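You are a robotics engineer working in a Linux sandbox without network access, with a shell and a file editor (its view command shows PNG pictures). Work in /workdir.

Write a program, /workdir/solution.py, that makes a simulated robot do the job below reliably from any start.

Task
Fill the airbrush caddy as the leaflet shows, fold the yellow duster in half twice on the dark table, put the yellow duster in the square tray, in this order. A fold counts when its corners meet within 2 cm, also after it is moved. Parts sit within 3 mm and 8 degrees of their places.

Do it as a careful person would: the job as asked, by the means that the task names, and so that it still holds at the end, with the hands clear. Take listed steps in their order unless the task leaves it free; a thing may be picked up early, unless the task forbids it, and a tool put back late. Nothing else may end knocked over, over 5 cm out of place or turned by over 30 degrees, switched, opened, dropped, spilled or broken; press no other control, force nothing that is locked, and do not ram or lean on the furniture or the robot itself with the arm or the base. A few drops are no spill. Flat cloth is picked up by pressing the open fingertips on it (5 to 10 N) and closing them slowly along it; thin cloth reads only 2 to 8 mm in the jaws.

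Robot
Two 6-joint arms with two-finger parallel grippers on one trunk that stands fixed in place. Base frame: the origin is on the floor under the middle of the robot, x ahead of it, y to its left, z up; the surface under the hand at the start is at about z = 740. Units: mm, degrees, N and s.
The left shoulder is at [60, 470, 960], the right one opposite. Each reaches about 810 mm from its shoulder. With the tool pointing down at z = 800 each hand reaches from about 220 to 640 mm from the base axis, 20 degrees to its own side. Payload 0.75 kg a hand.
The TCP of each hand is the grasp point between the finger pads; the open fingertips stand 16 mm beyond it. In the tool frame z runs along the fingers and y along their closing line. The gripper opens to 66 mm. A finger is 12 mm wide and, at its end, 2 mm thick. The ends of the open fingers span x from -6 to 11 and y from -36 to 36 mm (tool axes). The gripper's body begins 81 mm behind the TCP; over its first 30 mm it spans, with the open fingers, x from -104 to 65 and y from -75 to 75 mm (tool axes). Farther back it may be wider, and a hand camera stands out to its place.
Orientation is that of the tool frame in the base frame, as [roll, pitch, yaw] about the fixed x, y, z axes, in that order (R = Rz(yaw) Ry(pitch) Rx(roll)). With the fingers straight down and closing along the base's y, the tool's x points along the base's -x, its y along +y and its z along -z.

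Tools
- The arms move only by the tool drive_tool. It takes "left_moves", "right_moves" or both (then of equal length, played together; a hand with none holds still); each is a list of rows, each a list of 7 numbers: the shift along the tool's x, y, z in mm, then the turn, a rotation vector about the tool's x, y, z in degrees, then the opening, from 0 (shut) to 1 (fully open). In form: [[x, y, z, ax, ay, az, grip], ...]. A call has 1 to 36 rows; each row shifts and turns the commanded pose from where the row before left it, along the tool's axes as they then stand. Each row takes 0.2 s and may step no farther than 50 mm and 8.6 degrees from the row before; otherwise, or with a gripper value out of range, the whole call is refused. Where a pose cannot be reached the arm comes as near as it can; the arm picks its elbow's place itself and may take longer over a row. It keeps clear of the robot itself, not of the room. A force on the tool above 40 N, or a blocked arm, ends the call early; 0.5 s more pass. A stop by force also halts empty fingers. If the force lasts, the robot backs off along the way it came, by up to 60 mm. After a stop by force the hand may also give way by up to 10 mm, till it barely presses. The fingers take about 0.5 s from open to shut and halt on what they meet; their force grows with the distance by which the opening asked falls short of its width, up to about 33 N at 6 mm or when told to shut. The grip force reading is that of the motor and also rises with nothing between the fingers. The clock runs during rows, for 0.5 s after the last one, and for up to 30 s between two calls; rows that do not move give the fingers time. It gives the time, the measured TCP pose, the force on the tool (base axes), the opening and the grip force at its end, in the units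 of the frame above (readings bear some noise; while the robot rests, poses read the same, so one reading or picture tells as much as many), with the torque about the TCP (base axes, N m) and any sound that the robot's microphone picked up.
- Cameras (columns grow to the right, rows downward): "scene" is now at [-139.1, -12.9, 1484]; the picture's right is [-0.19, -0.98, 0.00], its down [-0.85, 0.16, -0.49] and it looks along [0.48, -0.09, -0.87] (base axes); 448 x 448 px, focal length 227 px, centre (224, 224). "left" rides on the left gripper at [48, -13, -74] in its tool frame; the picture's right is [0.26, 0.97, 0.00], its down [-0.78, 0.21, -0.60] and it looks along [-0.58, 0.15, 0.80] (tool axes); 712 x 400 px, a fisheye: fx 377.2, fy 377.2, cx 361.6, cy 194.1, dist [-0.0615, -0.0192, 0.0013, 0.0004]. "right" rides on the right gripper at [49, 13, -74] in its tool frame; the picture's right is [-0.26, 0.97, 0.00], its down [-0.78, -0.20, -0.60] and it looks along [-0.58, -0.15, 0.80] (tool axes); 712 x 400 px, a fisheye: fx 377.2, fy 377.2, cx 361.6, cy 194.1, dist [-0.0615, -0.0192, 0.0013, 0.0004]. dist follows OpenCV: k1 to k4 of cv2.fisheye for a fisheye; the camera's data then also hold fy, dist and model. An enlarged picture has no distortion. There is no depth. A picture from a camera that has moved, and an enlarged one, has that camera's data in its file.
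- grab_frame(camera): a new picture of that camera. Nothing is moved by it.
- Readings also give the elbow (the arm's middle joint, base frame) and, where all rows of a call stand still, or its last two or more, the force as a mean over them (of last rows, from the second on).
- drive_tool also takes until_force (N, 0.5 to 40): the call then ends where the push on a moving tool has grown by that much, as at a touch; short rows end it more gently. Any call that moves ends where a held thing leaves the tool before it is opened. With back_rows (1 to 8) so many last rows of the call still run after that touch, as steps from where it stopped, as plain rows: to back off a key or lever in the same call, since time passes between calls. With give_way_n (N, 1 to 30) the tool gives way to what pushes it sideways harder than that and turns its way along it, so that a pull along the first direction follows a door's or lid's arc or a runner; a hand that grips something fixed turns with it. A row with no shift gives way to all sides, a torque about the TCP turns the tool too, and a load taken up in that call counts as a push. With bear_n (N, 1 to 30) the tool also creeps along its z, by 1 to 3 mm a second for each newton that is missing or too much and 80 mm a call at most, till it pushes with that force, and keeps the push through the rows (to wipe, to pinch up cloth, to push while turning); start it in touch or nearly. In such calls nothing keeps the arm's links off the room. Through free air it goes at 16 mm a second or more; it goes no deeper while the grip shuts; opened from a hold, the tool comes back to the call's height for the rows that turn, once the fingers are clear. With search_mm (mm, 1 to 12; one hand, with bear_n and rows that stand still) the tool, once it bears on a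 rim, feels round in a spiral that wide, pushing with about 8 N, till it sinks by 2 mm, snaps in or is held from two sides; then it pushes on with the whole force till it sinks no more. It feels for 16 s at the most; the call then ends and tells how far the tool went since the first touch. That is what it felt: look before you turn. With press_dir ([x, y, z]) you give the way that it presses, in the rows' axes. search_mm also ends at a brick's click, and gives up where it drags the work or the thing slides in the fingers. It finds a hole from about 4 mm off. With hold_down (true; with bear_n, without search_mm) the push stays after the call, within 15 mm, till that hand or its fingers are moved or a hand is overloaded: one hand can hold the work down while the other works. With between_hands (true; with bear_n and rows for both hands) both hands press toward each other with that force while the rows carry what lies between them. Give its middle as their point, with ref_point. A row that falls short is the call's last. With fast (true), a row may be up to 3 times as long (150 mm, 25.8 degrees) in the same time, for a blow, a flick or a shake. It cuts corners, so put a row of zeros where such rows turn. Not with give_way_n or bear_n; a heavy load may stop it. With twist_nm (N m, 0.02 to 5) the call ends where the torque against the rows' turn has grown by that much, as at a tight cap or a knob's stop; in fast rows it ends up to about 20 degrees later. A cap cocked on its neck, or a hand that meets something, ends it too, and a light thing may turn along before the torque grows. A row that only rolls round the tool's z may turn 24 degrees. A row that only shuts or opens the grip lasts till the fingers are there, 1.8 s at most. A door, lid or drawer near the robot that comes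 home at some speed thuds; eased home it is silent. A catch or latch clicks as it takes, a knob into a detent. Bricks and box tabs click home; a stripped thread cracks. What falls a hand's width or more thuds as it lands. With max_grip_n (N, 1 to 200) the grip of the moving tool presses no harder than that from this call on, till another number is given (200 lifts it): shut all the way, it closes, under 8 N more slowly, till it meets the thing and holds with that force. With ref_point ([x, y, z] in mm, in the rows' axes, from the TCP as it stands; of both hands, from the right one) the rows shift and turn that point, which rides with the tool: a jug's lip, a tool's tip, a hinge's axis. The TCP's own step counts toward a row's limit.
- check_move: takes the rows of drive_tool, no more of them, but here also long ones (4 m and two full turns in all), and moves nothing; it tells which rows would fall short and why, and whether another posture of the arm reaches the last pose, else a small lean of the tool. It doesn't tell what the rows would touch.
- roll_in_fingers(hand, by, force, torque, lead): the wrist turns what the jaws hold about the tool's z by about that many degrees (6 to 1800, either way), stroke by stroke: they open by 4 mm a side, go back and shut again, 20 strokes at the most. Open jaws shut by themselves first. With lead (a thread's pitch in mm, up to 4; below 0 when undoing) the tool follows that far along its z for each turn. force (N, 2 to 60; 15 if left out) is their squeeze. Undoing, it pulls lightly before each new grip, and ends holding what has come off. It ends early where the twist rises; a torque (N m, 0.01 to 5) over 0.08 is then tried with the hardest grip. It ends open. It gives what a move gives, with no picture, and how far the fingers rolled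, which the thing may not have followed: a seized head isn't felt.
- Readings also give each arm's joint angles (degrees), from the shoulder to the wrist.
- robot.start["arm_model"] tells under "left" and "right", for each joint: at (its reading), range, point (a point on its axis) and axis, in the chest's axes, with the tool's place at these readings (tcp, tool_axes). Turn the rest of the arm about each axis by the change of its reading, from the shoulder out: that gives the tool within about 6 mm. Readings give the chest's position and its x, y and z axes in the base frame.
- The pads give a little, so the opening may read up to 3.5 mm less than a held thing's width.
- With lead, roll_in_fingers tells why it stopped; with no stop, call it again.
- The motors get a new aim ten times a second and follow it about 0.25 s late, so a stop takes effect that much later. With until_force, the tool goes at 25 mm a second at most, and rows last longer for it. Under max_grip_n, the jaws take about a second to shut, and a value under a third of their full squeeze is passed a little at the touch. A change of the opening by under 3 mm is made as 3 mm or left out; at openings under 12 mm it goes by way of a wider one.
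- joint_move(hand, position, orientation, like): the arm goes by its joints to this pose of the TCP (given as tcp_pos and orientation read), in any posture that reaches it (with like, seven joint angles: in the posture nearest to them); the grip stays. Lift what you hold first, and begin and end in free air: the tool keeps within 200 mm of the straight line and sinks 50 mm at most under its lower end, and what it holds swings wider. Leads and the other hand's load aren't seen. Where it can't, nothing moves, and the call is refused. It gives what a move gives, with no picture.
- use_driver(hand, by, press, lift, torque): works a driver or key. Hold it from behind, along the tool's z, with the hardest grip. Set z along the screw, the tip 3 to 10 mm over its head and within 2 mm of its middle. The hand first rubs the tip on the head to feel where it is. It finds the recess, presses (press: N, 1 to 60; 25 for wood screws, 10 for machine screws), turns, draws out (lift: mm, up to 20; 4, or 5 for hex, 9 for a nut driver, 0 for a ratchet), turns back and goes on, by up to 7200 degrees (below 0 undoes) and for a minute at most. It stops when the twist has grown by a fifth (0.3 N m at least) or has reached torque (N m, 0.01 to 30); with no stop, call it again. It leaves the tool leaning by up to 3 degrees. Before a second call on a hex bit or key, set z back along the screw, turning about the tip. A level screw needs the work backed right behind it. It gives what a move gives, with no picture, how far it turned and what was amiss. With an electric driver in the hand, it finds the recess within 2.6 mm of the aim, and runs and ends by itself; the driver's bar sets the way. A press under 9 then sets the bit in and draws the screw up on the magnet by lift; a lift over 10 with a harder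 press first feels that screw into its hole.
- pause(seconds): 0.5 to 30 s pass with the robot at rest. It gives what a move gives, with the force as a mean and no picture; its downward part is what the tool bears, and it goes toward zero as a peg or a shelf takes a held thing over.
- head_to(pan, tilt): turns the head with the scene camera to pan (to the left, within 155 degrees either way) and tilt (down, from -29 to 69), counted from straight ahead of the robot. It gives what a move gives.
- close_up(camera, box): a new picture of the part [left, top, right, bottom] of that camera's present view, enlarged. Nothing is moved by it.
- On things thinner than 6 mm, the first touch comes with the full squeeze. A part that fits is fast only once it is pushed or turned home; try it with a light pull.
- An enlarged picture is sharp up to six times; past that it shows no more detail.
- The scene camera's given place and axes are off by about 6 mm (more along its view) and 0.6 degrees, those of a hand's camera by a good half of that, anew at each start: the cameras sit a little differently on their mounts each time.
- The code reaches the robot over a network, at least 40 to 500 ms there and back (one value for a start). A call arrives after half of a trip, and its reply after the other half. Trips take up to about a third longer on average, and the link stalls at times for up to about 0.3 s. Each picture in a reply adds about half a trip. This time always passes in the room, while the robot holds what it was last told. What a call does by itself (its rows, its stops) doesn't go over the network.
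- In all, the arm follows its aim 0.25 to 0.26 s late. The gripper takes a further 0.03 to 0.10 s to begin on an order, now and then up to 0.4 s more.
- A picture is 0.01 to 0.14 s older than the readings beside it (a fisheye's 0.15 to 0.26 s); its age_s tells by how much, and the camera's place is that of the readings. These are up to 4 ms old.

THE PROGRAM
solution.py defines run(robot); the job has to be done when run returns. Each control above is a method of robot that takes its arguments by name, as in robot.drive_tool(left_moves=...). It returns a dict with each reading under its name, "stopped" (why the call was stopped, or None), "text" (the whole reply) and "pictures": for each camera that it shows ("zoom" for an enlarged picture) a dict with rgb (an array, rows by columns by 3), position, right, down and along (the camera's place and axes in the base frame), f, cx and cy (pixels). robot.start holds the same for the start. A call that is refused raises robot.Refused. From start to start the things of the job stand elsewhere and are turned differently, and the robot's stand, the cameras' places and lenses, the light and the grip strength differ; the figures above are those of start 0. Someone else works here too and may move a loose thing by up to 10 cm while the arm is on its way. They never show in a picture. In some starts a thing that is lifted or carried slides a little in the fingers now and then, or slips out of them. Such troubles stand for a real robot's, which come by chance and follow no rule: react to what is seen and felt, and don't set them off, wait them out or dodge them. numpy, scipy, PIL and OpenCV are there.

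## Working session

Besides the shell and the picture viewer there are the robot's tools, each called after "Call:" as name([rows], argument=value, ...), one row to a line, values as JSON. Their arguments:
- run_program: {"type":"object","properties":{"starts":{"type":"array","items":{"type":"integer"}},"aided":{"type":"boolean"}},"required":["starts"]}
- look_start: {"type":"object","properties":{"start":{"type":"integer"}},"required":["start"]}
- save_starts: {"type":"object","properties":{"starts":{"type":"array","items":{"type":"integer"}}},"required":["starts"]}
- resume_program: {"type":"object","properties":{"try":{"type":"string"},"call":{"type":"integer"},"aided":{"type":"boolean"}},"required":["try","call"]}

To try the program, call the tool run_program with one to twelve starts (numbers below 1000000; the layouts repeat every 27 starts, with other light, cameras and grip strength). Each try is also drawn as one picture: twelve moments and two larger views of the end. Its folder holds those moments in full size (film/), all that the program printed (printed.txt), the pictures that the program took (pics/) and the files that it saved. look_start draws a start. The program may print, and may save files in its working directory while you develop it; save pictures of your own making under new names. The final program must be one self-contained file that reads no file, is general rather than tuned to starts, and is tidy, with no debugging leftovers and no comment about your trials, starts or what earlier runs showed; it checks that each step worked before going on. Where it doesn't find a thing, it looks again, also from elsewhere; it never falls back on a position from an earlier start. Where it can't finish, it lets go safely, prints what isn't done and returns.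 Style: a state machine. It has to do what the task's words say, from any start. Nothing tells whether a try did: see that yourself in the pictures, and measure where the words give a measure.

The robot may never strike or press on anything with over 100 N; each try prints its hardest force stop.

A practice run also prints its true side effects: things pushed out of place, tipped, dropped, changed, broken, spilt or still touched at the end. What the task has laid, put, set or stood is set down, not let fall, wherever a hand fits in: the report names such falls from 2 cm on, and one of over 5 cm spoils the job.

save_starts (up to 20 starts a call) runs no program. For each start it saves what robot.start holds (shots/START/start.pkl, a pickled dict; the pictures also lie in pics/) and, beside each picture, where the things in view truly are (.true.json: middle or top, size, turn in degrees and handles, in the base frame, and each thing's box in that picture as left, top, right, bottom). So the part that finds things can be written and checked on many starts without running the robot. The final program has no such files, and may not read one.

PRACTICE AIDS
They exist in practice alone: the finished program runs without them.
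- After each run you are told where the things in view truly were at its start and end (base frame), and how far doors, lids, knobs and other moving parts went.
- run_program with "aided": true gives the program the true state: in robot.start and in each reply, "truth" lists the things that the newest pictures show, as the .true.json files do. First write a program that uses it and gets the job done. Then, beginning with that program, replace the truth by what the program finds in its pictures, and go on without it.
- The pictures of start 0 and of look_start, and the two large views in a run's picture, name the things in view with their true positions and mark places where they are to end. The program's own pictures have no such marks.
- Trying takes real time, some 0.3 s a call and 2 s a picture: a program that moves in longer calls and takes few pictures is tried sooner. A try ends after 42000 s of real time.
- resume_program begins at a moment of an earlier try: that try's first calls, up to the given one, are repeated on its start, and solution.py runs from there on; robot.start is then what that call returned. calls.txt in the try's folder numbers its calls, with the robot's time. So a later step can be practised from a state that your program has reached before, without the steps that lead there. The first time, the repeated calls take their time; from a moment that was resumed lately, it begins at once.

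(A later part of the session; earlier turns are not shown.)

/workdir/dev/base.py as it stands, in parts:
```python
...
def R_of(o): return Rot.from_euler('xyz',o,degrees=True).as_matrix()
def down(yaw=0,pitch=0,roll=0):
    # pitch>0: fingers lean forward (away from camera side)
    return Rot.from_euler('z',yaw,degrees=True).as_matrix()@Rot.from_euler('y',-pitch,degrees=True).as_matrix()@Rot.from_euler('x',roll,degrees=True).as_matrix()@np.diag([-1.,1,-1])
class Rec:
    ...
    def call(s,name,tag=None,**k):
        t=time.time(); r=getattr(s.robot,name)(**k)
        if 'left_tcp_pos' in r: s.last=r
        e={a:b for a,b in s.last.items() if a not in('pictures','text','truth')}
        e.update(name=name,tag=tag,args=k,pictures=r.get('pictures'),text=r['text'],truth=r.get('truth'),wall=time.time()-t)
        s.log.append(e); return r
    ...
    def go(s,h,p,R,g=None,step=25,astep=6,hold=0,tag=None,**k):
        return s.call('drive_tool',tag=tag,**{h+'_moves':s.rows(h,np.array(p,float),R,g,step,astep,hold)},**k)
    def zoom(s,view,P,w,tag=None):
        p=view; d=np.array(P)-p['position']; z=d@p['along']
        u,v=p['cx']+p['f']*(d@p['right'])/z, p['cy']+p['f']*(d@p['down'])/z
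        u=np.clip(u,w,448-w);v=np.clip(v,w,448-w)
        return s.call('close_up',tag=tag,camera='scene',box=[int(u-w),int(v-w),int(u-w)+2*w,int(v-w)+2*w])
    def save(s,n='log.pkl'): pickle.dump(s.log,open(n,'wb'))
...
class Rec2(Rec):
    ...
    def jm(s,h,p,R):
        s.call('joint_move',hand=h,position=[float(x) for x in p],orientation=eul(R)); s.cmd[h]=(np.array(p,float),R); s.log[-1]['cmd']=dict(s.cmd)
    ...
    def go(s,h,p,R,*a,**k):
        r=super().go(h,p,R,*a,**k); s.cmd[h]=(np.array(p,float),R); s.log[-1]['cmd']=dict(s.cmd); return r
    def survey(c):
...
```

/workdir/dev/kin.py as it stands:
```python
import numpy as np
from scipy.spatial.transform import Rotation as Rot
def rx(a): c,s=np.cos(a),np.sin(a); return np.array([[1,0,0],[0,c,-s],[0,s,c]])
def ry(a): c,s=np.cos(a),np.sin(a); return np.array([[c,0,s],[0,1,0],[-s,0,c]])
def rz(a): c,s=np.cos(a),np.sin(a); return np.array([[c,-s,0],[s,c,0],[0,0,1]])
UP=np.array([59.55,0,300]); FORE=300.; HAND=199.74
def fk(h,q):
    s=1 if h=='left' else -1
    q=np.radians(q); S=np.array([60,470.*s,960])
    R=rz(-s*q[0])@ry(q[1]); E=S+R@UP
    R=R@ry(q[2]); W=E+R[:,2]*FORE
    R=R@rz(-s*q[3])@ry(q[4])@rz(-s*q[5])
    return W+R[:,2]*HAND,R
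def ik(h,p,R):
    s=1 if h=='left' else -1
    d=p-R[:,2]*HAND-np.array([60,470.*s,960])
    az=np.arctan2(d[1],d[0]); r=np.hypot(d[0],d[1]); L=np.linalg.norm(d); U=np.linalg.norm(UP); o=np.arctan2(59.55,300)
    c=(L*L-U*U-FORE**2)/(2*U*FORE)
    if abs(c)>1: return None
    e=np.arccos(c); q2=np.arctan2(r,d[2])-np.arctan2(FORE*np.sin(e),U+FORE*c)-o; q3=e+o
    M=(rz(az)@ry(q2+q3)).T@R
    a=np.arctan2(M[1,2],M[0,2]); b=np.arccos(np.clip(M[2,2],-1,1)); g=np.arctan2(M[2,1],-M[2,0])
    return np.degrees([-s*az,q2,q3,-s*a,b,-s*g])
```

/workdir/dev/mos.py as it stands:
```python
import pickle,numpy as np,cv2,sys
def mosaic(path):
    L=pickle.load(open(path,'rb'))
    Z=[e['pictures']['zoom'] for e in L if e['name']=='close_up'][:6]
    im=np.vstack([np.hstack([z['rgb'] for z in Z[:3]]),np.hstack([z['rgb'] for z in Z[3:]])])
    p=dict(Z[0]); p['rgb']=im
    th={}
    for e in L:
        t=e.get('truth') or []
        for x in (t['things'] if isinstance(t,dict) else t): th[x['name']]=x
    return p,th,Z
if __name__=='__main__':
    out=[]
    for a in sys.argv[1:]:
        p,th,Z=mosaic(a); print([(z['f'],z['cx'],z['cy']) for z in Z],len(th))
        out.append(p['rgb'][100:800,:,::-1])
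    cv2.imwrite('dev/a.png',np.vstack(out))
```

```bash
cd /workdir; cat > dev/an1.py <<'E'
import pickle,sys;sys.path.insert(0,'dev')
from kin import *; from base import R_of
np.set_printoptions(linewidth=200,suppress=True,precision=2)
L=pickle.load(open(sys.argv[1],'rb'));h='left'
prev=None;pc=None
for e in L[:int(sys.argv[2])]:
    if 'cmd' in e and h in e['cmd']:
        qc=ik(h,*e['cmd'][h]); q=ik(h,np.array(e[h+'_tcp_pos']),R_of(e[h+'_orientation']))
        if prev is not None: print('dcmd',np.round(qc-pc,1),'err',q-qc,'F',e[h+'_wrist_force'],np.round(np.array(e[h+'_tcp_pos'])-e['cmd'][h][0],1))
        prev=q;pc=qc
E
python3 dev/an1.py runs/006_start18/log.pkl 62
python3 - <<'E'
import pickle,numpy as np,cv2
L=pickle.load(open('/workdir/runs/006_start18/log.pkl','rb'))
P=[cv2.resize(e['pictures']['zoom']['rgb'][:,:,::-1],(440,440),interpolation=cv2.INTER_AREA) for e in L if e['tag'] and e['tag']!='pnp']
print([e['tag'] for e in L if e['tag'] and e['tag']!='pnp'])
P+=[P[0]*0]*(12-len(P))
cv2.imwrite('/workdir/dev/a.png',np.vstack([np.hstack(P[i:i+4]) for i in(0,4,8)]))
print(sum(e['wall'] for e in L))
E
```

```text
dcmd [0. 0. 0. 0. 0. 0.] err [0.17 0.92 0.16 0.02 0.06 0.17] F [5.3, 1.3, 2.0] [ 0.8 -0.7 -5.3]
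dcmd [  8.7  22.2   2.   35.5 -36.3 -79.7] err [-0.27  0.31  0.87 -0.49 -0.07  0.52] F [-5.4, -0.6, 0.2] [-4.8  2.6 -7.7]
dcmd [ 0.   6.2  4.7  6.5 -8.5 -9.4] err [-0.21  0.14  0.2  -0.2  -0.15  0.25] F [0.9, 2.0, 3.3] [-1.   2.  -2.2]
dcmd [ 0.6  0.1 -0.3 -0.2 -0.2  0.7] err [-0.25  0.26  0.45 -0.13 -0.12 -0.19] F [-3.3, 0.2, 1.3] [-2.7  2.  -4.3]
dcmd [-0.1  0.4 -0.7 -1.2  0.3 -0.8] err [-0.15  0.32  0.75  0.2   0.19  0.35] F [-4.7, -1.1, -0.8] [-5.3 -0.1 -5.9]
dcmd [-0.7  0.  -0.2  0.3  1.6 -0.8] err [ 0.42  0.32  0.81 -0.13  0.01  0.29] F [-4.5, -1.8, 0.5] [-6.  -3.4 -6.5]
dcmd [  7.8   7.7 -20.8 -21.5  17.9  47.4] err [-0.23  0.29  0.89 -0.1   0.   -0.08] F [-7.4, 0.6, -0.5] [-5.   2.2 -6.9]
dcmd [-0.2  0.3  0.1  0.1 -0.4 -0.4] err [ 0.08  0.39  0.66 -0.33  0.14  0.39] F [-5.8, 0.4, 1.0] [-4.8  0.4 -6.7]
dcmd [ 0.6 -0.2  1.7 -0.9 -2.7  0.6] err [-0.4   0.73  0.16 -0.06  0.04 -0.32] F [2.5, 0.5, 1.7] [-1.5  3.4 -6.7]
dcmd [-0.7  1.  -0.3  3.6 -2.5 -4.6] err [ 0.35  0.41  0.5  -0.51  0.13  0.27] F [-2.4, 0.3, 1.4] [-4.5 -1.4 -6.4]
dcmd [ 14.1  14.1 -26.2 -15.5  21.6  81.7] err [-0.19  0.61  0.63 -0.04  0.26 -0.35] F [-7.2, 2.9, -0.1] [-4.   2.9 -8.3]
dcmd [-0.  -0.1 -0.6 -0.   0.7  0. ] err [-0.09  0.78  0.6  -0.1   0.25 -0.36] F [-8.4, 2.8, -1.1] [-4.2  2.3 -9.7]
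dcmd [-0.4  0.6  0.6  1.7 -0.6  0.9] err [ 0.23  0.33  0.35  0.09  0.01 -0.34] F [0.7, -0.9, 3.0] [-2.8 -1.7 -4.6]
dcmd [-0.8 -0.6  1.4  2.2 -2.4 -2.2] err [ 0.27  1.05  0.37 -0.18 -0.15  0.18] F [4.6, -2.7, 0.5] [ -3.3  -1.  -11.2]
dcmd [-14.6 -16.3  21.8  -3.3 -13.3 -87.4] err [ 0.24  1.86  0.07 -0.28  0.09  0.77] F [7.7, 0.0, -0.4] [ -2.6  -1.1 -15.4]
dcmd [-0.3  0.3 -0.7  0.   0.4 -0.2] err [ 0.39  1.5   0.79 -0.38  0.02  0.52] F [2.5, -1.6, -2.5] [ -6.   -2.  -16.2]
dcmd [ 0.4 -1.4  2.2  0.1 -2.6 -0.2] err [ 0.    1.65  0.15 -0.17  0.21  0.35] F [8.4, 0.5, -1.3] [ -3.    0.4 -14.1]
dcmd [-1.2 -1.9  0.1  0.2  2.3  0.3] err [ 0.14  1.6   0.09  0.04  0.01 -0.02] F [8.7, 0.2, -1.2] [ -1.6  -1.3 -13.1]
dcmd [ 6.   6.4 -4.5  1.7  0.2  4.1] err [ 0.18  0.18  1.04 -0.34 -0.1   0.07] F [-7.4, 1.2, -0.6] [-5.7  0.1 -6.9]
dcmd [-0.  -0.3  0.2 -0.   0.1  0. ] err [ 0.21  0.51  0.74 -0.39 -0.23  0.12] F [-2.0, 0.9, 1.2] [-4.  -0.2 -8.1]
dcmd [-0.8 -1.1  3.7  1.2 -2.6 -2.9] err [ 0.28  1.64 -0.09 -0.38  0.3   0.59] F [7.4, -0.4, -1.5] [ -2.9  -1.  -12.9]
dcmd [-3.   1.1 -1.8  1.8  5.1 -5.5] err [ 0.07  0.59  0.88 -0.23 -0.03  0.35] F [-4.9, 0.5, 0.3] [-5.6  0.2 -9. ]
dcmd [ 14.   19.1 -34.4  -4.7  24.1  89.8] err [-0.17  0.14  1.69 -0.24 -0.51 -0.43] F [-10.6, 2.8, -0.2] [-4.8  3.7 -9.5]
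dcmd [ 0.1 -0.4  0.2  0.   0.1  0.1] err [-0.19  0.56  1.33 -0.31 -0.44 -0.45] F [-5.4, 1.9, -0.3] [ -3.8   3.9 -11.5]
dcmd [-0.6 -0.5  1.4  0.9 -0.4 -1.6] err [ 0.29  1.05  0.38 -0.15 -0.1   0.33] F [5.1, -1.3, 0.7] [ -3.1  -1.4 -11.2]
dcmd [-1.1  0.2  1.3  1.8 -2.4  0.5] err [ 0.29  0.89  0.69 -0.12  0.12 -0.19] F [-4.7, -0.2, -0.4] [ -5.1  -1.1 -11.2]
dcmd [-10.  -29.8  42.2  -5.5 -30.1 -64.4] err [ 0.26  1.9   0.09 -0.15  0.18  0.34] F [7.0, -1.4, -0.6] [ -2.6  -1.4 -14.9]
dcmd [ 0.2 -0.1 -0.3 -0.1  0.4  0.3] err [-0.03  1.85  0.51 -0.01  0.19 -0.06] F [2.4, 0.0, -1.7] [ -4.7   0.5 -16.7]
dcmd [-0.   0.6 -1.  -0.6  2.   0.2] err [-0.05  1.2   1.16  0.37 -0.12 -0.26] F [-1.3, 0.3, -1.6] [ -6.8  -0.3 -15. ]
dcmd [-1.   1.5 -6.9  1.6  7.7 -0.3] err [ 0.32  0.48  1.02 -0.08 -0.03  0.11] F [-5.9, -0.5, -0.8] [-5.4 -1.9 -9.1]
dcmd [ -6.1  10.8  -7.5  12.7   3.5 -24. ] err [-0.01  0.55  0.77 -0.12  0.12  0.16] F [-7.2, -0.8, 0.5] [-4.9  0.1 -8.3]
dcmd [-0.   0.5 -1.1 -0.1  0.6  0.2] err [-0.    0.62  0.7  -0.12  0.15  0.08] F [-7.7, -0.8, -0.2] [-4.7  0.1 -8.6]
dcmd [ 0.6  0.5 -0.5 -2.8 -1.   1.5] err [-0.46  0.69  0.63  0.    0.23 -0.16] F [-6.9, 0.8, -1.2] [-4.5  3.4 -8.7]
dcmd [-0.8  3.6 -2.6  0.1  1.7  1.3] err [ 0.18  0.68  0.74 -0.28  0.07 -0.2 ] F [-8.6, -0.5, -0.5] [-5.2 -1.  -9.4]
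dcmd [ 15.9   9.2 -16.2  -9.3   9.3  19.6] err [ 0.02  1.    0.52  0.29 -0.05 -0.34] F [-10.3, 2.9, 0.1] [ -3.7  -0.4 -11.2]
dcmd [-0.   0.1 -0.1 -0.   0.  -0. ] err [ 0.06  0.91  0.53  0.21  0.08 -0.26] F [-9.1, 1.4, -1.2] [ -4.2  -0.4 -10.5]
['airbrush', 'red paint bottle', 'yellow paint bottle', 'blue paint bottle', 'green paint bottle', 'cleaner bottle', 'large colour cup', 'small colour cup', 'moisture trap', 'brass hose coupler', 'nozzle pot', 'needle oil bottle']
686.8858172893524
```

View /workdir/dev/a.png

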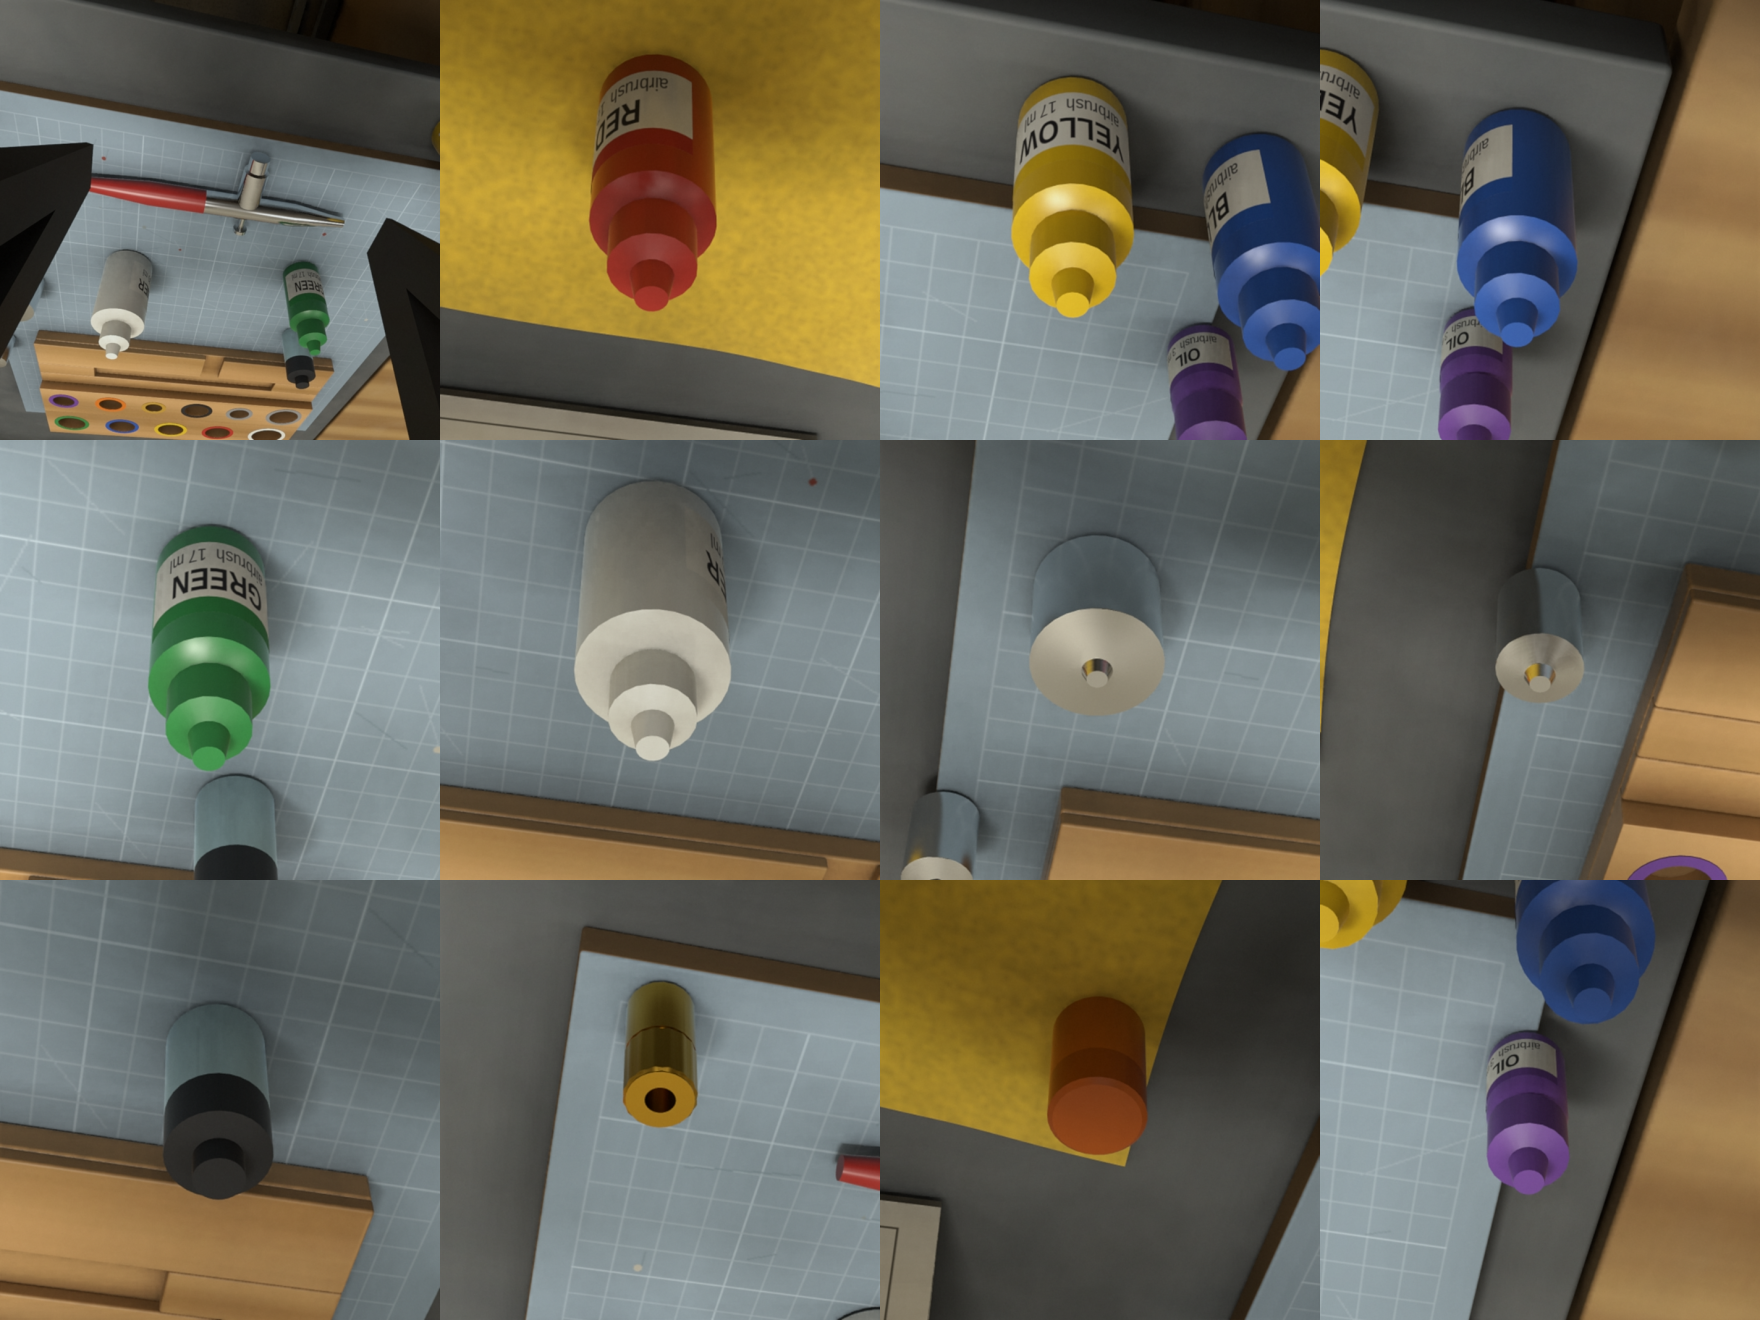

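```bash
cd /workdir; cat > dev/an2.py <<'E'
import sys;sys.path.insert(0,'dev')
from mos import *
p,th,Z=mosaic('runs/006_start18/log.pkl')
# top view of the caddy at z=771
def top(p,z,x0,x1,y0,y1,k):
    X,Y=np.meshgrid(np.arange(x1,x0,-1/k),np.arange(y1,y0,-1/k),indexing='ij')
    d=np.stack([X,Y,X*0+z],-1)-p['position']; w=d@p['along']
    return cv2.remap(p['rgb'],(p['cx']+p['f']*(d@p['right'])/w-.5).astype('f4'),(p['cy']+p['f']*(d@p['down'])/w-.5).astype('f4'),cv2.INTER_CUBIC)
a=top(p,771,450,650,200,480,4)
L=pickle.load(open('runs/006_start18/log.pkl','rb'))
P=[e['pictures']['zoom']['rgb'] for e in L if e['tag']=='pnp']
b=np.hstack([cv2.resize(P[i],(560,560)) for i in (0,6)])
cv2.imwrite('dev/a.png',np.vstack([a,b])[:,:,::-1])
E
python3 dev/an2.py
```

```text
(no output)
```

View /workdir/dev/a.png

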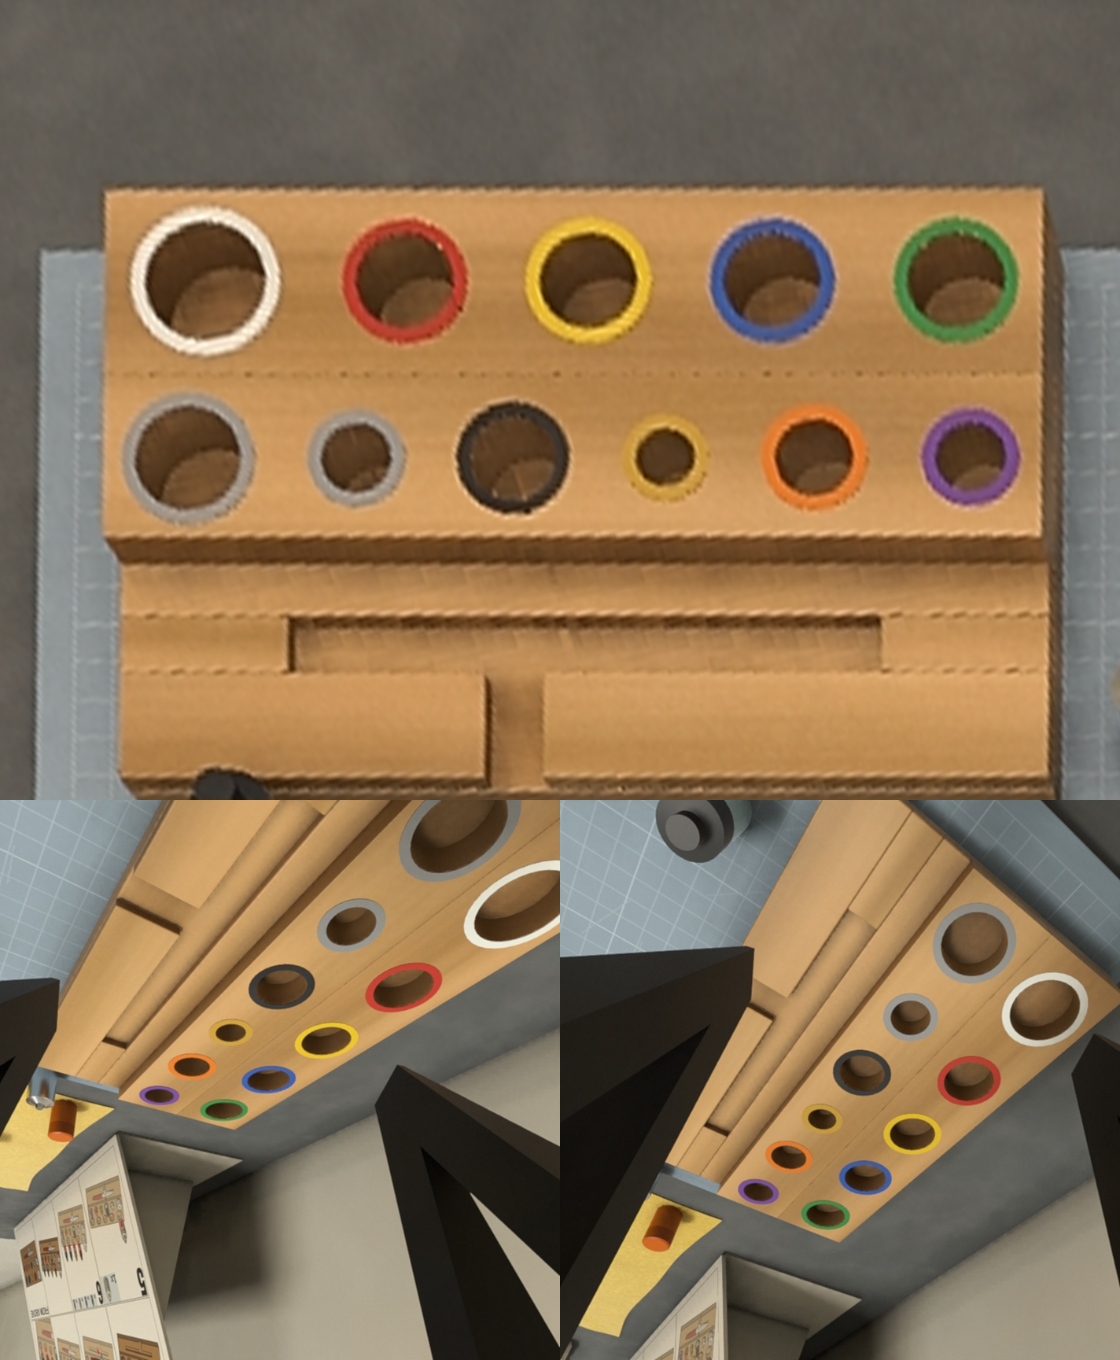

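```bash
cd /workdir; mkdir -p src
cat > dev/ba.py <<'E'
import sys;sys.path.insert(0,'dev')
from mos import *; from kin import *; from base import R_of
from scipy.optimize import least_squares
from scipy.ndimage import map_coordinates
np.set_printoptions(linewidth=200,suppress=True,precision=2)
L=pickle.load(open('runs/006_start18/log.pkl','rb'))
E=[e for e in L if e['tag']=='pnp']
O=np.array([552,340,771.])
rings=np.array([[49.2,94.1,15.6],[49.2,43,12.6],[49.2,-3.8,12.6],[49.2,-50.9,12.6],[49.2,-98,12.6],[4.2,98.2,13.6],[4.2,55.2,9.1],[4.2,15.3,11.1],[4.2,-23.8,7.6],[4.2,-61.6,10.1],[4.2,-101.8,9.1]])
rings=np.c_[rings,rings[:,2]+3.5]
def proj(p,x,P):
    R=Rot.from_rotvec(x[3:],degrees=True).as_matrix()@np.array([p['right'],p['down'],p['along']]).T
    d=(P-p['position']-x[:3])@R
    return d[...,:2]/d[...,2:]*p['f']+[p['cx'],p['cy']]
A=np.linspace(0,2*np.pi,48,endpoint=False); U=np.c_[np.cos(A),np.sin(A),0*A]
def pts(r):
    c=O+np.c_[r[:,:2],0*r[:,0]]
    return (c[:,None,None]+r[:,2:,None,None]*U).reshape(-1,3)
T=np.tile(np.c_[-U[:,1],U[:,0],0*A],(22,1))
def feat(rgb):
    l=np.log(cv2.GaussianBlur(rgb.astype('f4'),(0,0),1)+25)
    return np.dstack([l.mean(2),1.5*(l[...,0]-l[...,1]),1.5*(l[...,1]-l[...,2])])
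def search(F,uv,n,r,dark):
    s=np.arange(-r-1,r+1.01,.5); q=uv[:,None]+s[None,:,None]*n[:,None]-.5
    v=cv2.remap(F,q[...,0].astype('f4'),q[...,1].astype('f4'),cv2.INTER_LINEAR,borderMode=cv2.BORDER_REPLICATE)
    g=np.linalg.norm(v[:,2:]-v[:,:-2],axis=2); s=s[1:-1]
    k=np.argmax((g*np.exp(-.5*(s/r)**2))[:,1:-1],1)+1; i=np.arange(len(k))
    a,b,c=g[i,k-1],g[i,k],g[i,k+1]; off=s[k]+.25*np.clip((a-c)/(a-2*b+c-1e-9),-1,1)
    ok=(b>.03)&(b>=a)&(b>=c)&(uv.min(1)>5)&(uv.max(1)<705)
    ok&=~dark[np.clip(uv[:,1],0,711).astype(int),np.clip(uv[:,0],0,711).astype(int)]
    return uv+off[:,None]*n,ok
X=[];OBS=[]
for e in E:
    p=e['pictures']['zoom']; F=feat(p['rgb']); e['F']=F
    dark=cv2.dilate(cv2.morphologyEx((p['rgb'].max(2)<48).astype('u1'),cv2.MORPH_OPEN,np.ones((25,25))),np.ones((9,9)))>0; e['dark']=dark
    gx,gy=cv2.Sobel(F,5,1,0)/8,cv2.Sobel(F,5,0,1)/8; G=np.minimum(np.sqrt((gx**2+gy**2).sum(2)),.05); G=cv2.GaussianBlur(G,(0,0),2)
    best=(-1,)
    for roll in(-4,-2,0,2,4):
      for dz in(-12,-4,4,12):
        x=np.r_[0,0,dz,p['along']*roll]; uv=proj(p,x,pts(rings)).astype(int); m=(uv.min(1)>0)&(uv.max(1)<712)
        t=np.zeros((712,712),'f4'); t[uv[m,1],uv[m,0]]=1
        s=cv2.matchTemplate(np.pad(G,70),t,cv2.TM_CCORR)/len(uv); j,i=np.unravel_index(s.argmax(),s.shape)
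        if s.max()>best[0]: best=(s.max(),x,np.array([i,j])-70)
    x=best[1]; P=pts(rings); tg=proj(p,x,P)+best[2]; m=(tg.min(1)>0)&(tg.max(1)<712)
    x=least_squares(lambda x:np.r_[(proj(p,x,P)-tg)[m].ravel()/30,x/[5,5,5,3,3,3]],x).x
    for r in(10,6,6,4,3,3,2):
        uv=proj(p,x,P); t=proj(p,x,P+.01*T)-uv; n=t[:,::-1]*[1,-1]/np.linalg.norm(t,axis=1)[:,None]
        q,ok=search(F,uv,n,r,dark)
        res=least_squares(lambda x:((proj(p,x,P)-q)*n).sum(1)[ok],x,loss='cauchy',f_scale=r/4); x=res.x
    X.append(x); print(x,ok.sum(),np.median(abs(res.fun)).round(2))
X=np.array(X)
for it in range(4):
    OBS=[]
    for e,x in zip(E,X):
        p=e['pictures']['zoom'];P=pts(rings)
        uv=proj(p,x,P); t=proj(p,x,P+.01*T)-uv; n=t[:,::-1]*[1,-1]/np.linalg.norm(t,axis=1)[:,None]
        OBS.append((p,n,*search(e['F'],uv,n,2.5,e['dark'])))
    def f(r):
        P=pts(r.reshape(-1,4)); return np.concatenate([((proj(p,x,P)-q)*n).sum(1)[ok] for (p,n,q,ok),x in zip(OBS,X)])
    rings=least_squares(f,rings.ravel(),loss='cauchy',f_scale=.5).x.reshape(-1,4); P=pts(rings)
    for i,(p,n,q,ok) in enumerate(OBS): X[i]=least_squares(lambda x:((proj(p,x,P)-q)*n).sum(1)[ok],X[i],loss='cauchy',f_scale=.5).x
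print(rings,np.median(abs(f(rings.ravel()))))
pickle.dump((rings,X),open('dev/ba.pkl','wb'))
E
time python3 dev/ba.py
```

```text
[ 4.58 -6.1   3.65  2.38  2.17 -4.43] 282 0.43
[ 2.56 -6.36  5.43  2.59  2.28 -4.18] 282 0.45
[ 6.05 -7.08 -3.95  2.71  1.55 -3.31] 502 0.37
[ 5.88 -7.49 -4.73  2.5   1.36 -3.54] 497 0.37
[ 7.45 -3.62 -7.6   3.26  1.07 -2.49] 410 0.3
[ 6.89 -3.88 -7.96  3.15  1.1  -2.67] 364 0.19
[ 6.27 -6.9  -4.19  2.72  1.58 -3.  ] 534 0.37
[ 6.49 -7.05 -3.96  2.78  1.65 -2.92] 525 0.31
[ 6.17 -6.91 -3.95  2.83  1.46 -3.02] 515 0.38
[ 5.08 -7.36 -2.92  2.81  1.53 -3.18] 484 0.33
[ 7.26 -4.4  -7.45  3.27  1.15 -2.18] 384 0.26
[ 6.81 -4.72 -7.67  3.19  1.18 -2.39] 381 0.25
[ 7.53 -5.47 -3.27  2.95  1.54 -3.01] 534 0.36
[ 7.34 -5.87 -3.38  3.03  1.56 -2.7 ] 526 0.37
[ 4.77 -8.34 -4.24  2.56  1.53 -3.11] 519 0.32
[ 4.94 -8.24 -4.18  2.57  1.52 -3.08] 501 0.31
[ 5.26 -6.09 -4.2   2.87  1.15 -2.53] 412 0.41
[ 4.66 -6.32 -4.42  2.77  1.1  -2.56] 398 0.36
[ 7.11 -4.96 -5.47  3.21  1.1  -2.46] 435 0.39
[ 7.27 -5.31 -5.6   3.33  1.04 -2.34] 453 0.37
[ 7.64 -5.6  -3.36  2.87  1.34 -3.43] 494 0.27
[ 7.33 -5.41 -3.84  2.82  1.3  -3.45] 500 0.38
[ 6.35 -6.71 -3.45  2.83  1.46 -3.16] 495 0.36
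[ 6.24 -7.13 -3.62  2.71  1.46 -3.33] 499 0.38
[ 7.88 -4.72 -4.35  3.03  1.31 -2.93] 465 0.41
[ 7.79 -4.92 -4.47  3.14  1.41 -2.74] 434 0.39
[ 8.76 -0.68 -5.34  3.42  0.48 -2.66] 376 0.28
[ 8.18 -0.47 -5.67  3.34  0.28 -2.58] 442 0.35
[[  49.83   94.09   15.24   19.12]
 [  49.77   43.2    12.32   15.77]
 [  49.7    -3.76   12.05   15.92]
 [  49.75  -50.71   12.09   15.79]
 [  49.81  -97.67   12.23   15.63]
 [   3.98   98.17   13.37   16.97]
 [   3.99   55.2     8.86   12.5 ]
 [   3.96   15.27   11.1    14.26]
 [   3.98  -23.79    7.36   10.97]
 [   3.95  -61.82    9.82   13.41]
 [   3.97 -101.86    8.37   12.44]] 0.129922617489828
real	0m18.339s
user	0m24.601s
sys	0m0.530s
```

```bash
cd /workdir; cat >> dev/kin.py <<'E'
def axes(h,q):
    s=1 if h=='left' else -1
    q=np.radians(q); S=np.array([60,470.*s,960]); A=[np.array([0,0,-s])];P=[S,S]
    R=rz(-s*q[0]); A.append(R[:,1]); R=R@ry(q[1]); E=S+R@UP; A.append(R[:,1]);P.append(E)
    R=R@ry(q[2]); W=E+R[:,2]*FORE; A.append(-s*R[:,2]); R=R@rz(-s*q[3]); A.append(R[:,1]); R=R@ry(q[4]); A.append(-s*R[:,2]); P+=[W,W,W]
    return np.array(A),np.array(P),W+R[:,2]*HAND
def jac(h,q):
    A,P,T=axes(h,q); return np.vstack([np.cross(A,T-P).T,A.T])
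E
cat > dev/an3.py <<'E'
import pickle,sys;sys.path.insert(0,'dev')
from kin import *; from base import R_of
from scipy.optimize import least_squares
np.set_printoptions(linewidth=200,suppress=True,precision=2)
L=pickle.load(open('runs/006_start18/log.pkl','rb'));h='left'
D=[];pq=None
for e in L:
    if 'cmd' in e and h in e['cmd']:
        qc=ik(h,*e['cmd'][h]); q=ik(h,np.array(e[h+'_tcp_pos']),R_of(e[h+'_orientation']))
        J=jac(h,q); tau=J.T@np.r_[np.array(e[h+'_wrist_force'])/1000,e[h+'_wrist_torque']]
        A,P,T=axes(h,q); g=[np.cross(m-P[j],[0,0,-1])@A[j]/1000 for j in range(6) for m in (P[2],P[3],T)]
        if pq is not None: D.append((q-qc,tau,np.array(g).reshape(6,3),q-pq,q))
        pq=q
err,tau,g,dq,Q=map(np.array,zip(*D))
import cv2
for j in range(6):
    A=np.c_[tau[:,j],np.ones(len(D)),g[:,j]] if j in(1,2,3,4) else np.c_[tau[:,j],np.ones(len(D))]
    c=np.linalg.lstsq(A,err[:,j],rcond=1e-6)[0]
    print(j,c,'res',np.std(A@c-err[:,j]).round(3),'sd',err[:,j].std().round(2))
    for s in(1,-1):
        m=s*dq[:,j]>.4; print('    tau',s,np.sort(tau[m,j])[::2])
E=[e for e in L if e['tag']=='pnp']; rings,X=pickle.load(open('dev/ba.pkl','rb'))
def res(x,use):
    out=[]
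    for e,xx in zip(E,X):
        p=e['pictures']['zoom']; Rc=np.array([p['right'],p['down'],p['along']]).T
        pt,Rt=np.array(e[h+'_tcp_pos']),R_of(e[h+'_orientation']); q=ik(h,pt,Rt)
        M=Rt.T@Rc; t=Rt.T@(p['position']-pt)
        A,P,T=axes(h,q); gt=np.array([np.cross(T-P[j],[0,0,-1])@A[j]/500 for j in range(6)])
        p2,R2=fk(h,q+x[:6]+use*x[15:21]*gt)
        C=p2+R2@(t+x[6:9])+x[12:15]; R=R2@Rot.from_rotvec(x[9:12],degrees=True).as_matrix()@M
        out.append(np.r_[C-p['position']-xx[:3],3*Rot.from_matrix(R@(Rot.from_rotvec(xx[3:],degrees=True).as_matrix()@Rc).T).as_rotvec(degrees=True)])
    return np.array(out)
for use in(0,1):
    sg=np.r_[[3]*6,[3]*3,[.5]*3,[1]*3,[2]*6]
    x=least_squares(lambda x:np.r_[res(x,use).ravel(),.5*x/sg],np.zeros(21)).x
    print(x,res(x,use).std(0)/[1,1,1,3,3,3])
print(res(x,1)/[1,1,1,3,3,3])
E
python3 dev/an3.py
```

```text
0 [ 0.28 -0.05] res 0.264 sd 0.28
    tau 1 [-0.57 -0.39 -0.34 -0.2  -0.19 -0.09 -0.    0.28  0.31]
    tau -1 [-0.35 -0.31 -0.22  0.12  0.15  0.22  0.42  0.53  0.77]
1 [-0.05 -0.51 -1.98  2.81  0.69] res 0.491 sd 0.52
    tau 1 [-1.4   0.04  0.14  0.14  0.22  0.37  0.38  0.49  0.56  0.61  0.71  0.74  0.75  0.81  1.    1.07]
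    tau -1 [-0.53 -0.3  -0.22 -0.18  0.06  0.18]
2 [ 0.18 -2.53  0.    4.09  6.73] res 0.286 sd 0.43
    tau 1 [-2.59 -2.21 -1.97 -1.84 -1.76 -1.53 -1.29 -0.83  1.22  1.73]
    tau -1 [1.43 1.74 1.88 1.93 1.96 2.01 2.07 2.1  2.16 2.29 2.33 2.45 2.69 2.7  2.72 2.83]
3 [-0.24  0.1   0.    0.    5.63] res 0.196 sd 0.25
    tau 1 [-0.28 -0.21 -0.14 -0.06  0.    0.01  0.02  0.04  0.06  0.07  0.1   0.14  0.23  0.32]
    tau -1 [-0.39 -0.26 -0.2  -0.15 -0.14 -0.11 -0.01  0.02  0.09  0.14]
4 [-0.03 -0.   -0.22  0.    4.39] res 0.231 sd 0.25
    tau 1 [-1.82  0.76  0.88  0.92  1.03  1.13  1.27  1.38  1.4   1.44  1.47  1.61  1.69  1.88  2.02  2.07]
    tau -1 [-2.   -1.46 -1.28 -1.05 -0.94 -0.89 -0.31 -0.13  0.84  1.07  1.37]
5 [4.55 0.03] res 0.267 sd 0.38
    tau 1 [-0.11 -0.08 -0.07 -0.07 -0.06 -0.05 -0.04 -0.04 -0.04 -0.03 -0.01]
    tau -1 [-0.04  0.01  0.02  0.02  0.03  0.04  0.05  0.05  0.05  0.06  0.07  0.07  0.08]
[ 0.99  0.61 -0.16 -3.07  1.05 -0.54 -5.17 -1.24  3.17  0.06  0.14  0.1   4.76 -1.96  1.45  0.    0.    0.    0.    0.    0.  ] [0.38 0.55 1.44 0.16 0.11 0.05]
[ 0.95  0.61 -2.52 -3.15  1.05 -0.56 -5.38 -1.22  2.94  0.12  0.15  0.1   3.6  -2.12  1.91 -0.    0.25  3.74 -0.7  -3.17  0.  ] [0.37 0.57 1.36 0.16 0.09 0.06]
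[[ 1.39 -1.92 -6.7  -0.74 -0.36  0.07]
 [-0.55  0.81  1.13  0.03  0.07  0.1 ]
 [ 0.02  0.16  0.77  0.03  0.01  0.06]
 [-0.29  0.45  0.24  0.04  0.01  0.08]
 [-0.01  0.44 -0.15 -0.09  0.02 -0.04]
 [-0.04  0.61 -0.3  -0.06 -0.05 -0.03]
 [-0.25 -0.06  0.25  0.07  0.05  0.01]
 [-0.44  0.13  0.11  0.08  0.08  0.03]
 [-0.47 -0.26  0.07  0.09 -0.04  0.02]
 [ 0.18 -0.13  0.73  0.06 -0.05  0.02]
 [ 0.03  0.38 -0.33 -0.05  0.   -0.08]
 [-0.01  0.65 -0.4  -0.06 -0.05 -0.06]
 [ 0.01 -0.36  0.39  0.05  0.03  0.  ]
 [ 0.13  0.12  0.26  0.05  0.12  0.01]
 [ 0.12  0.82  0.48  0.04  0.06  0.03]
 [ 0.1   0.66  0.49  0.03  0.06  0.  ]
 [-0.56 -0.9  -0.44  0.12 -0.11 -0.04]
 [-0.5  -0.88 -0.03  0.15 -0.1  -0.05]
 [ 0.32 -0.24 -0.05 -0.   -0.04 -0.02]
 [ 0.27 -0.21  0.05 -0.01 -0.03 -0.02]
 [ 0.13  0.29  1.01 -0.03 -0.06  0.01]
 [ 0.07  0.24  1.24  0.   -0.02  0.06]
 [ 0.06 -0.02  0.18  0.06  0.01  0.06]
 [-0.21  0.26  0.2   0.05  0.01  0.05]
 [ 0.01 -0.17  0.03  0.   -0.05  0.  ]
 [ 0.21 -0.32  0.06 -0.01 -0.06 -0.02]
 [-0.41 -0.08 -0.04 -0.19 -0.03 -0.16]
 [-0.23  0.08  0.29 -0.19  0.1  -0.19]]
```

```bash
cd /workdir
cat > dev/e4.py <<'E'
def run(robot):
    c=Rec2(robot); th=c.survey()
    h='left'; C=c.view['position']
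    P=np.array([420,120,1150.]); d=P-C; d/=np.linalg.norm(d)
    z=np.cross(d,[0,0,1]); z/=np.linalg.norm(z); w=np.cross(z,d)
    c.call('head_to',pan=12,tilt=35); v=c.call('grab_frame',camera='scene')['pictures']['scene']
    for name,x in(('side',-w),('front',-d)):
        R=np.array([x,np.cross(z,x),z]).T
        print(ik(h,P,R))
        c.jm(h,P+z*30,R); c.call('pause',seconds=.5)
        c.zoom(v,P-z*10,int(v['f']*.12),tag=name); c.zoom(v,P-z*50,int(v['f']*.25),tag=name)
    c.go(h,P+z*30,R,g=0,hold=1); c.zoom(v,P-z*10,int(v['f']*.12),tag='shut')
    for h,s in(('left',1),('right',-1)):
        c.jm(h,[450,s*400,1050],down(0,30))
        for g in(1,.5,0):
            c.go(h,*c.cmd[h],g=g,hold=1); c.call('close_up',tag=h,camera=h,box=[190,30,530,370])
    c.save()
E
cat dev/base.py dev/kin.py dev/e4.py > solution.py
```

```text
(no output)
```

Call:
run_program(starts=[25], aided=true)

```text
start 25: the program ran to its end; ended at 32 s after 36 calls; force stops 0; side effects: none; picture: runs/007_start25/film.png
truly, at the start (base frame, mm): airbrush middle [302.0, 327.0, 746.0], turned 95.0 degrees; red paint bottle middle [475.0, 193.0, 781.0], turned 64.0 degrees; yellow paint bottle middle [472.0, -15.0, 772.0], turned -87.0 degrees; blue paint bottle middle [362.0, 118.0, 781.0], turned -155.0 degrees; green paint bottle middle [415.0, 430.0, 752.0], turned 173.0 degrees; cleaner bottle middle [317.0, 182.0, 774.0], turned -72.0 degrees; large colour cup middle [529.0, 20.0, 756.0], turned 122.0 degrees; small colour cup middle [450.0, 409.0, 753.0], turned 42.0 degrees; moisture trap middle [425.0, 354.0, 772.0], turned 108.0 degrees; brass hose coupler middle [431.0, 225.0, 765.0], turned 178.0 degrees; nozzle pot middle [439.0, 130.0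, 764.0], turned -43.0 degrees; needle oil bottle middle [489.0, 348.0, 771.0], turned -113.0 degrees; yellow duster middle [472.0, -73.0, 741.0], its own corners [[605.0, -210.0, 741.0], [609.0, 51.0, 741.0], [346.0, 58.0, 741.0], [342.0, -203.0, 741.0]], 100% lying open; dark table top [550.0, -50.0, 740.0], turned -90.0 degrees; square tray top [471.0, -345.0, 744.0], turned 90.0 degrees; airbrush project board middle [511.0, 240.0, 745.0], turned -90.0 degrees
truly, at the end (base frame, mm): airbrush middle [302.0, 327.0, 746.0], turned 95.0 degrees; red paint bottle middle [475.0, 193.0, 781.0], turned 64.0 degrees; yellow paint bottle middle [472.0, -15.0, 772.0], turned -87.0 degrees; blue paint bottle middle [362.0, 118.0, 781.0], turned -155.0 degrees; green paint bottle middle [415.0, 430.0, 752.0], turned 173.0 degrees; cleaner bottle middle [317.0, 182.0, 774.0], turned -72.0 degrees; large colour cup middle [529.0, 20.0, 756.0], turned 122.0 degrees; small colour cup middle [450.0, 409.0, 753.0], turned 42.0 degrees; moisture trap middle [425.0, 354.0, 772.0], turned 108.0 degrees; brass hose coupler middle [431.0, 225.0, 765.0], turned 178.0 degrees; nozzle pot middle [439.0, 130.0, 764.0], turned -43.0 degrees; needle oil bottle middle [489.0, 348.0, 771.0], turned -113.0 degrees; yellow duster middle [472.0, -73.0, 741.0], its own corners [[605.0, -210.0, 741.0], [609.0, 51.0, 741.0], [346.0, 58.0, 741.0], [342.0, -203.0, 741.0]], 100% lying open; dark table top [550.0, -50.0, 740.0], turned -90.0 degrees; square tray top [471.0, -345.0, 744.0], turned 90.0 degrees; square tray middle [471.0, -345.0, 751.0], turned -90.0 degrees
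[ 25.44764285   3.36877014 107.31895097 104.45401675  56.53596046
 -83.24796182]
[ 25.44764285   3.36877014 107.31895097 104.45401675  56.53596046
   6.75203818]
```

```bash
cd /workdir; python3 - <<'E'
import pickle,numpy as np,cv2
L=pickle.load(open('/workdir/runs/007_start25/log.pkl','rb'))
E=[e for e in L if e['tag']]
P=[cv2.resize(e['pictures']['zoom']['rgb'][:,:,::-1],(480,480),interpolation=cv2.INTER_AREA) for e in E]
P=[(255*(p/255)**.6).astype('u1') for p in P]
print([(e['tag'],e['left_opening']) for e in E])
P+=[P[0]*0]*(12-len(P))
cv2.imwrite('/workdir/dev/a.png',np.vstack([np.hstack(P[i:i+4]) for i in(0,4,8)]))
E
```

```text
[('side', 66.0), ('side', 66.0), ('front', 66.0), ('front', 66.0), ('shut', 0.0), ('left', 66.0), ('left', 32.9), ('left', 0.0), ('right', 0.0), ('right', 0.0), ('right', 0.0)]
```

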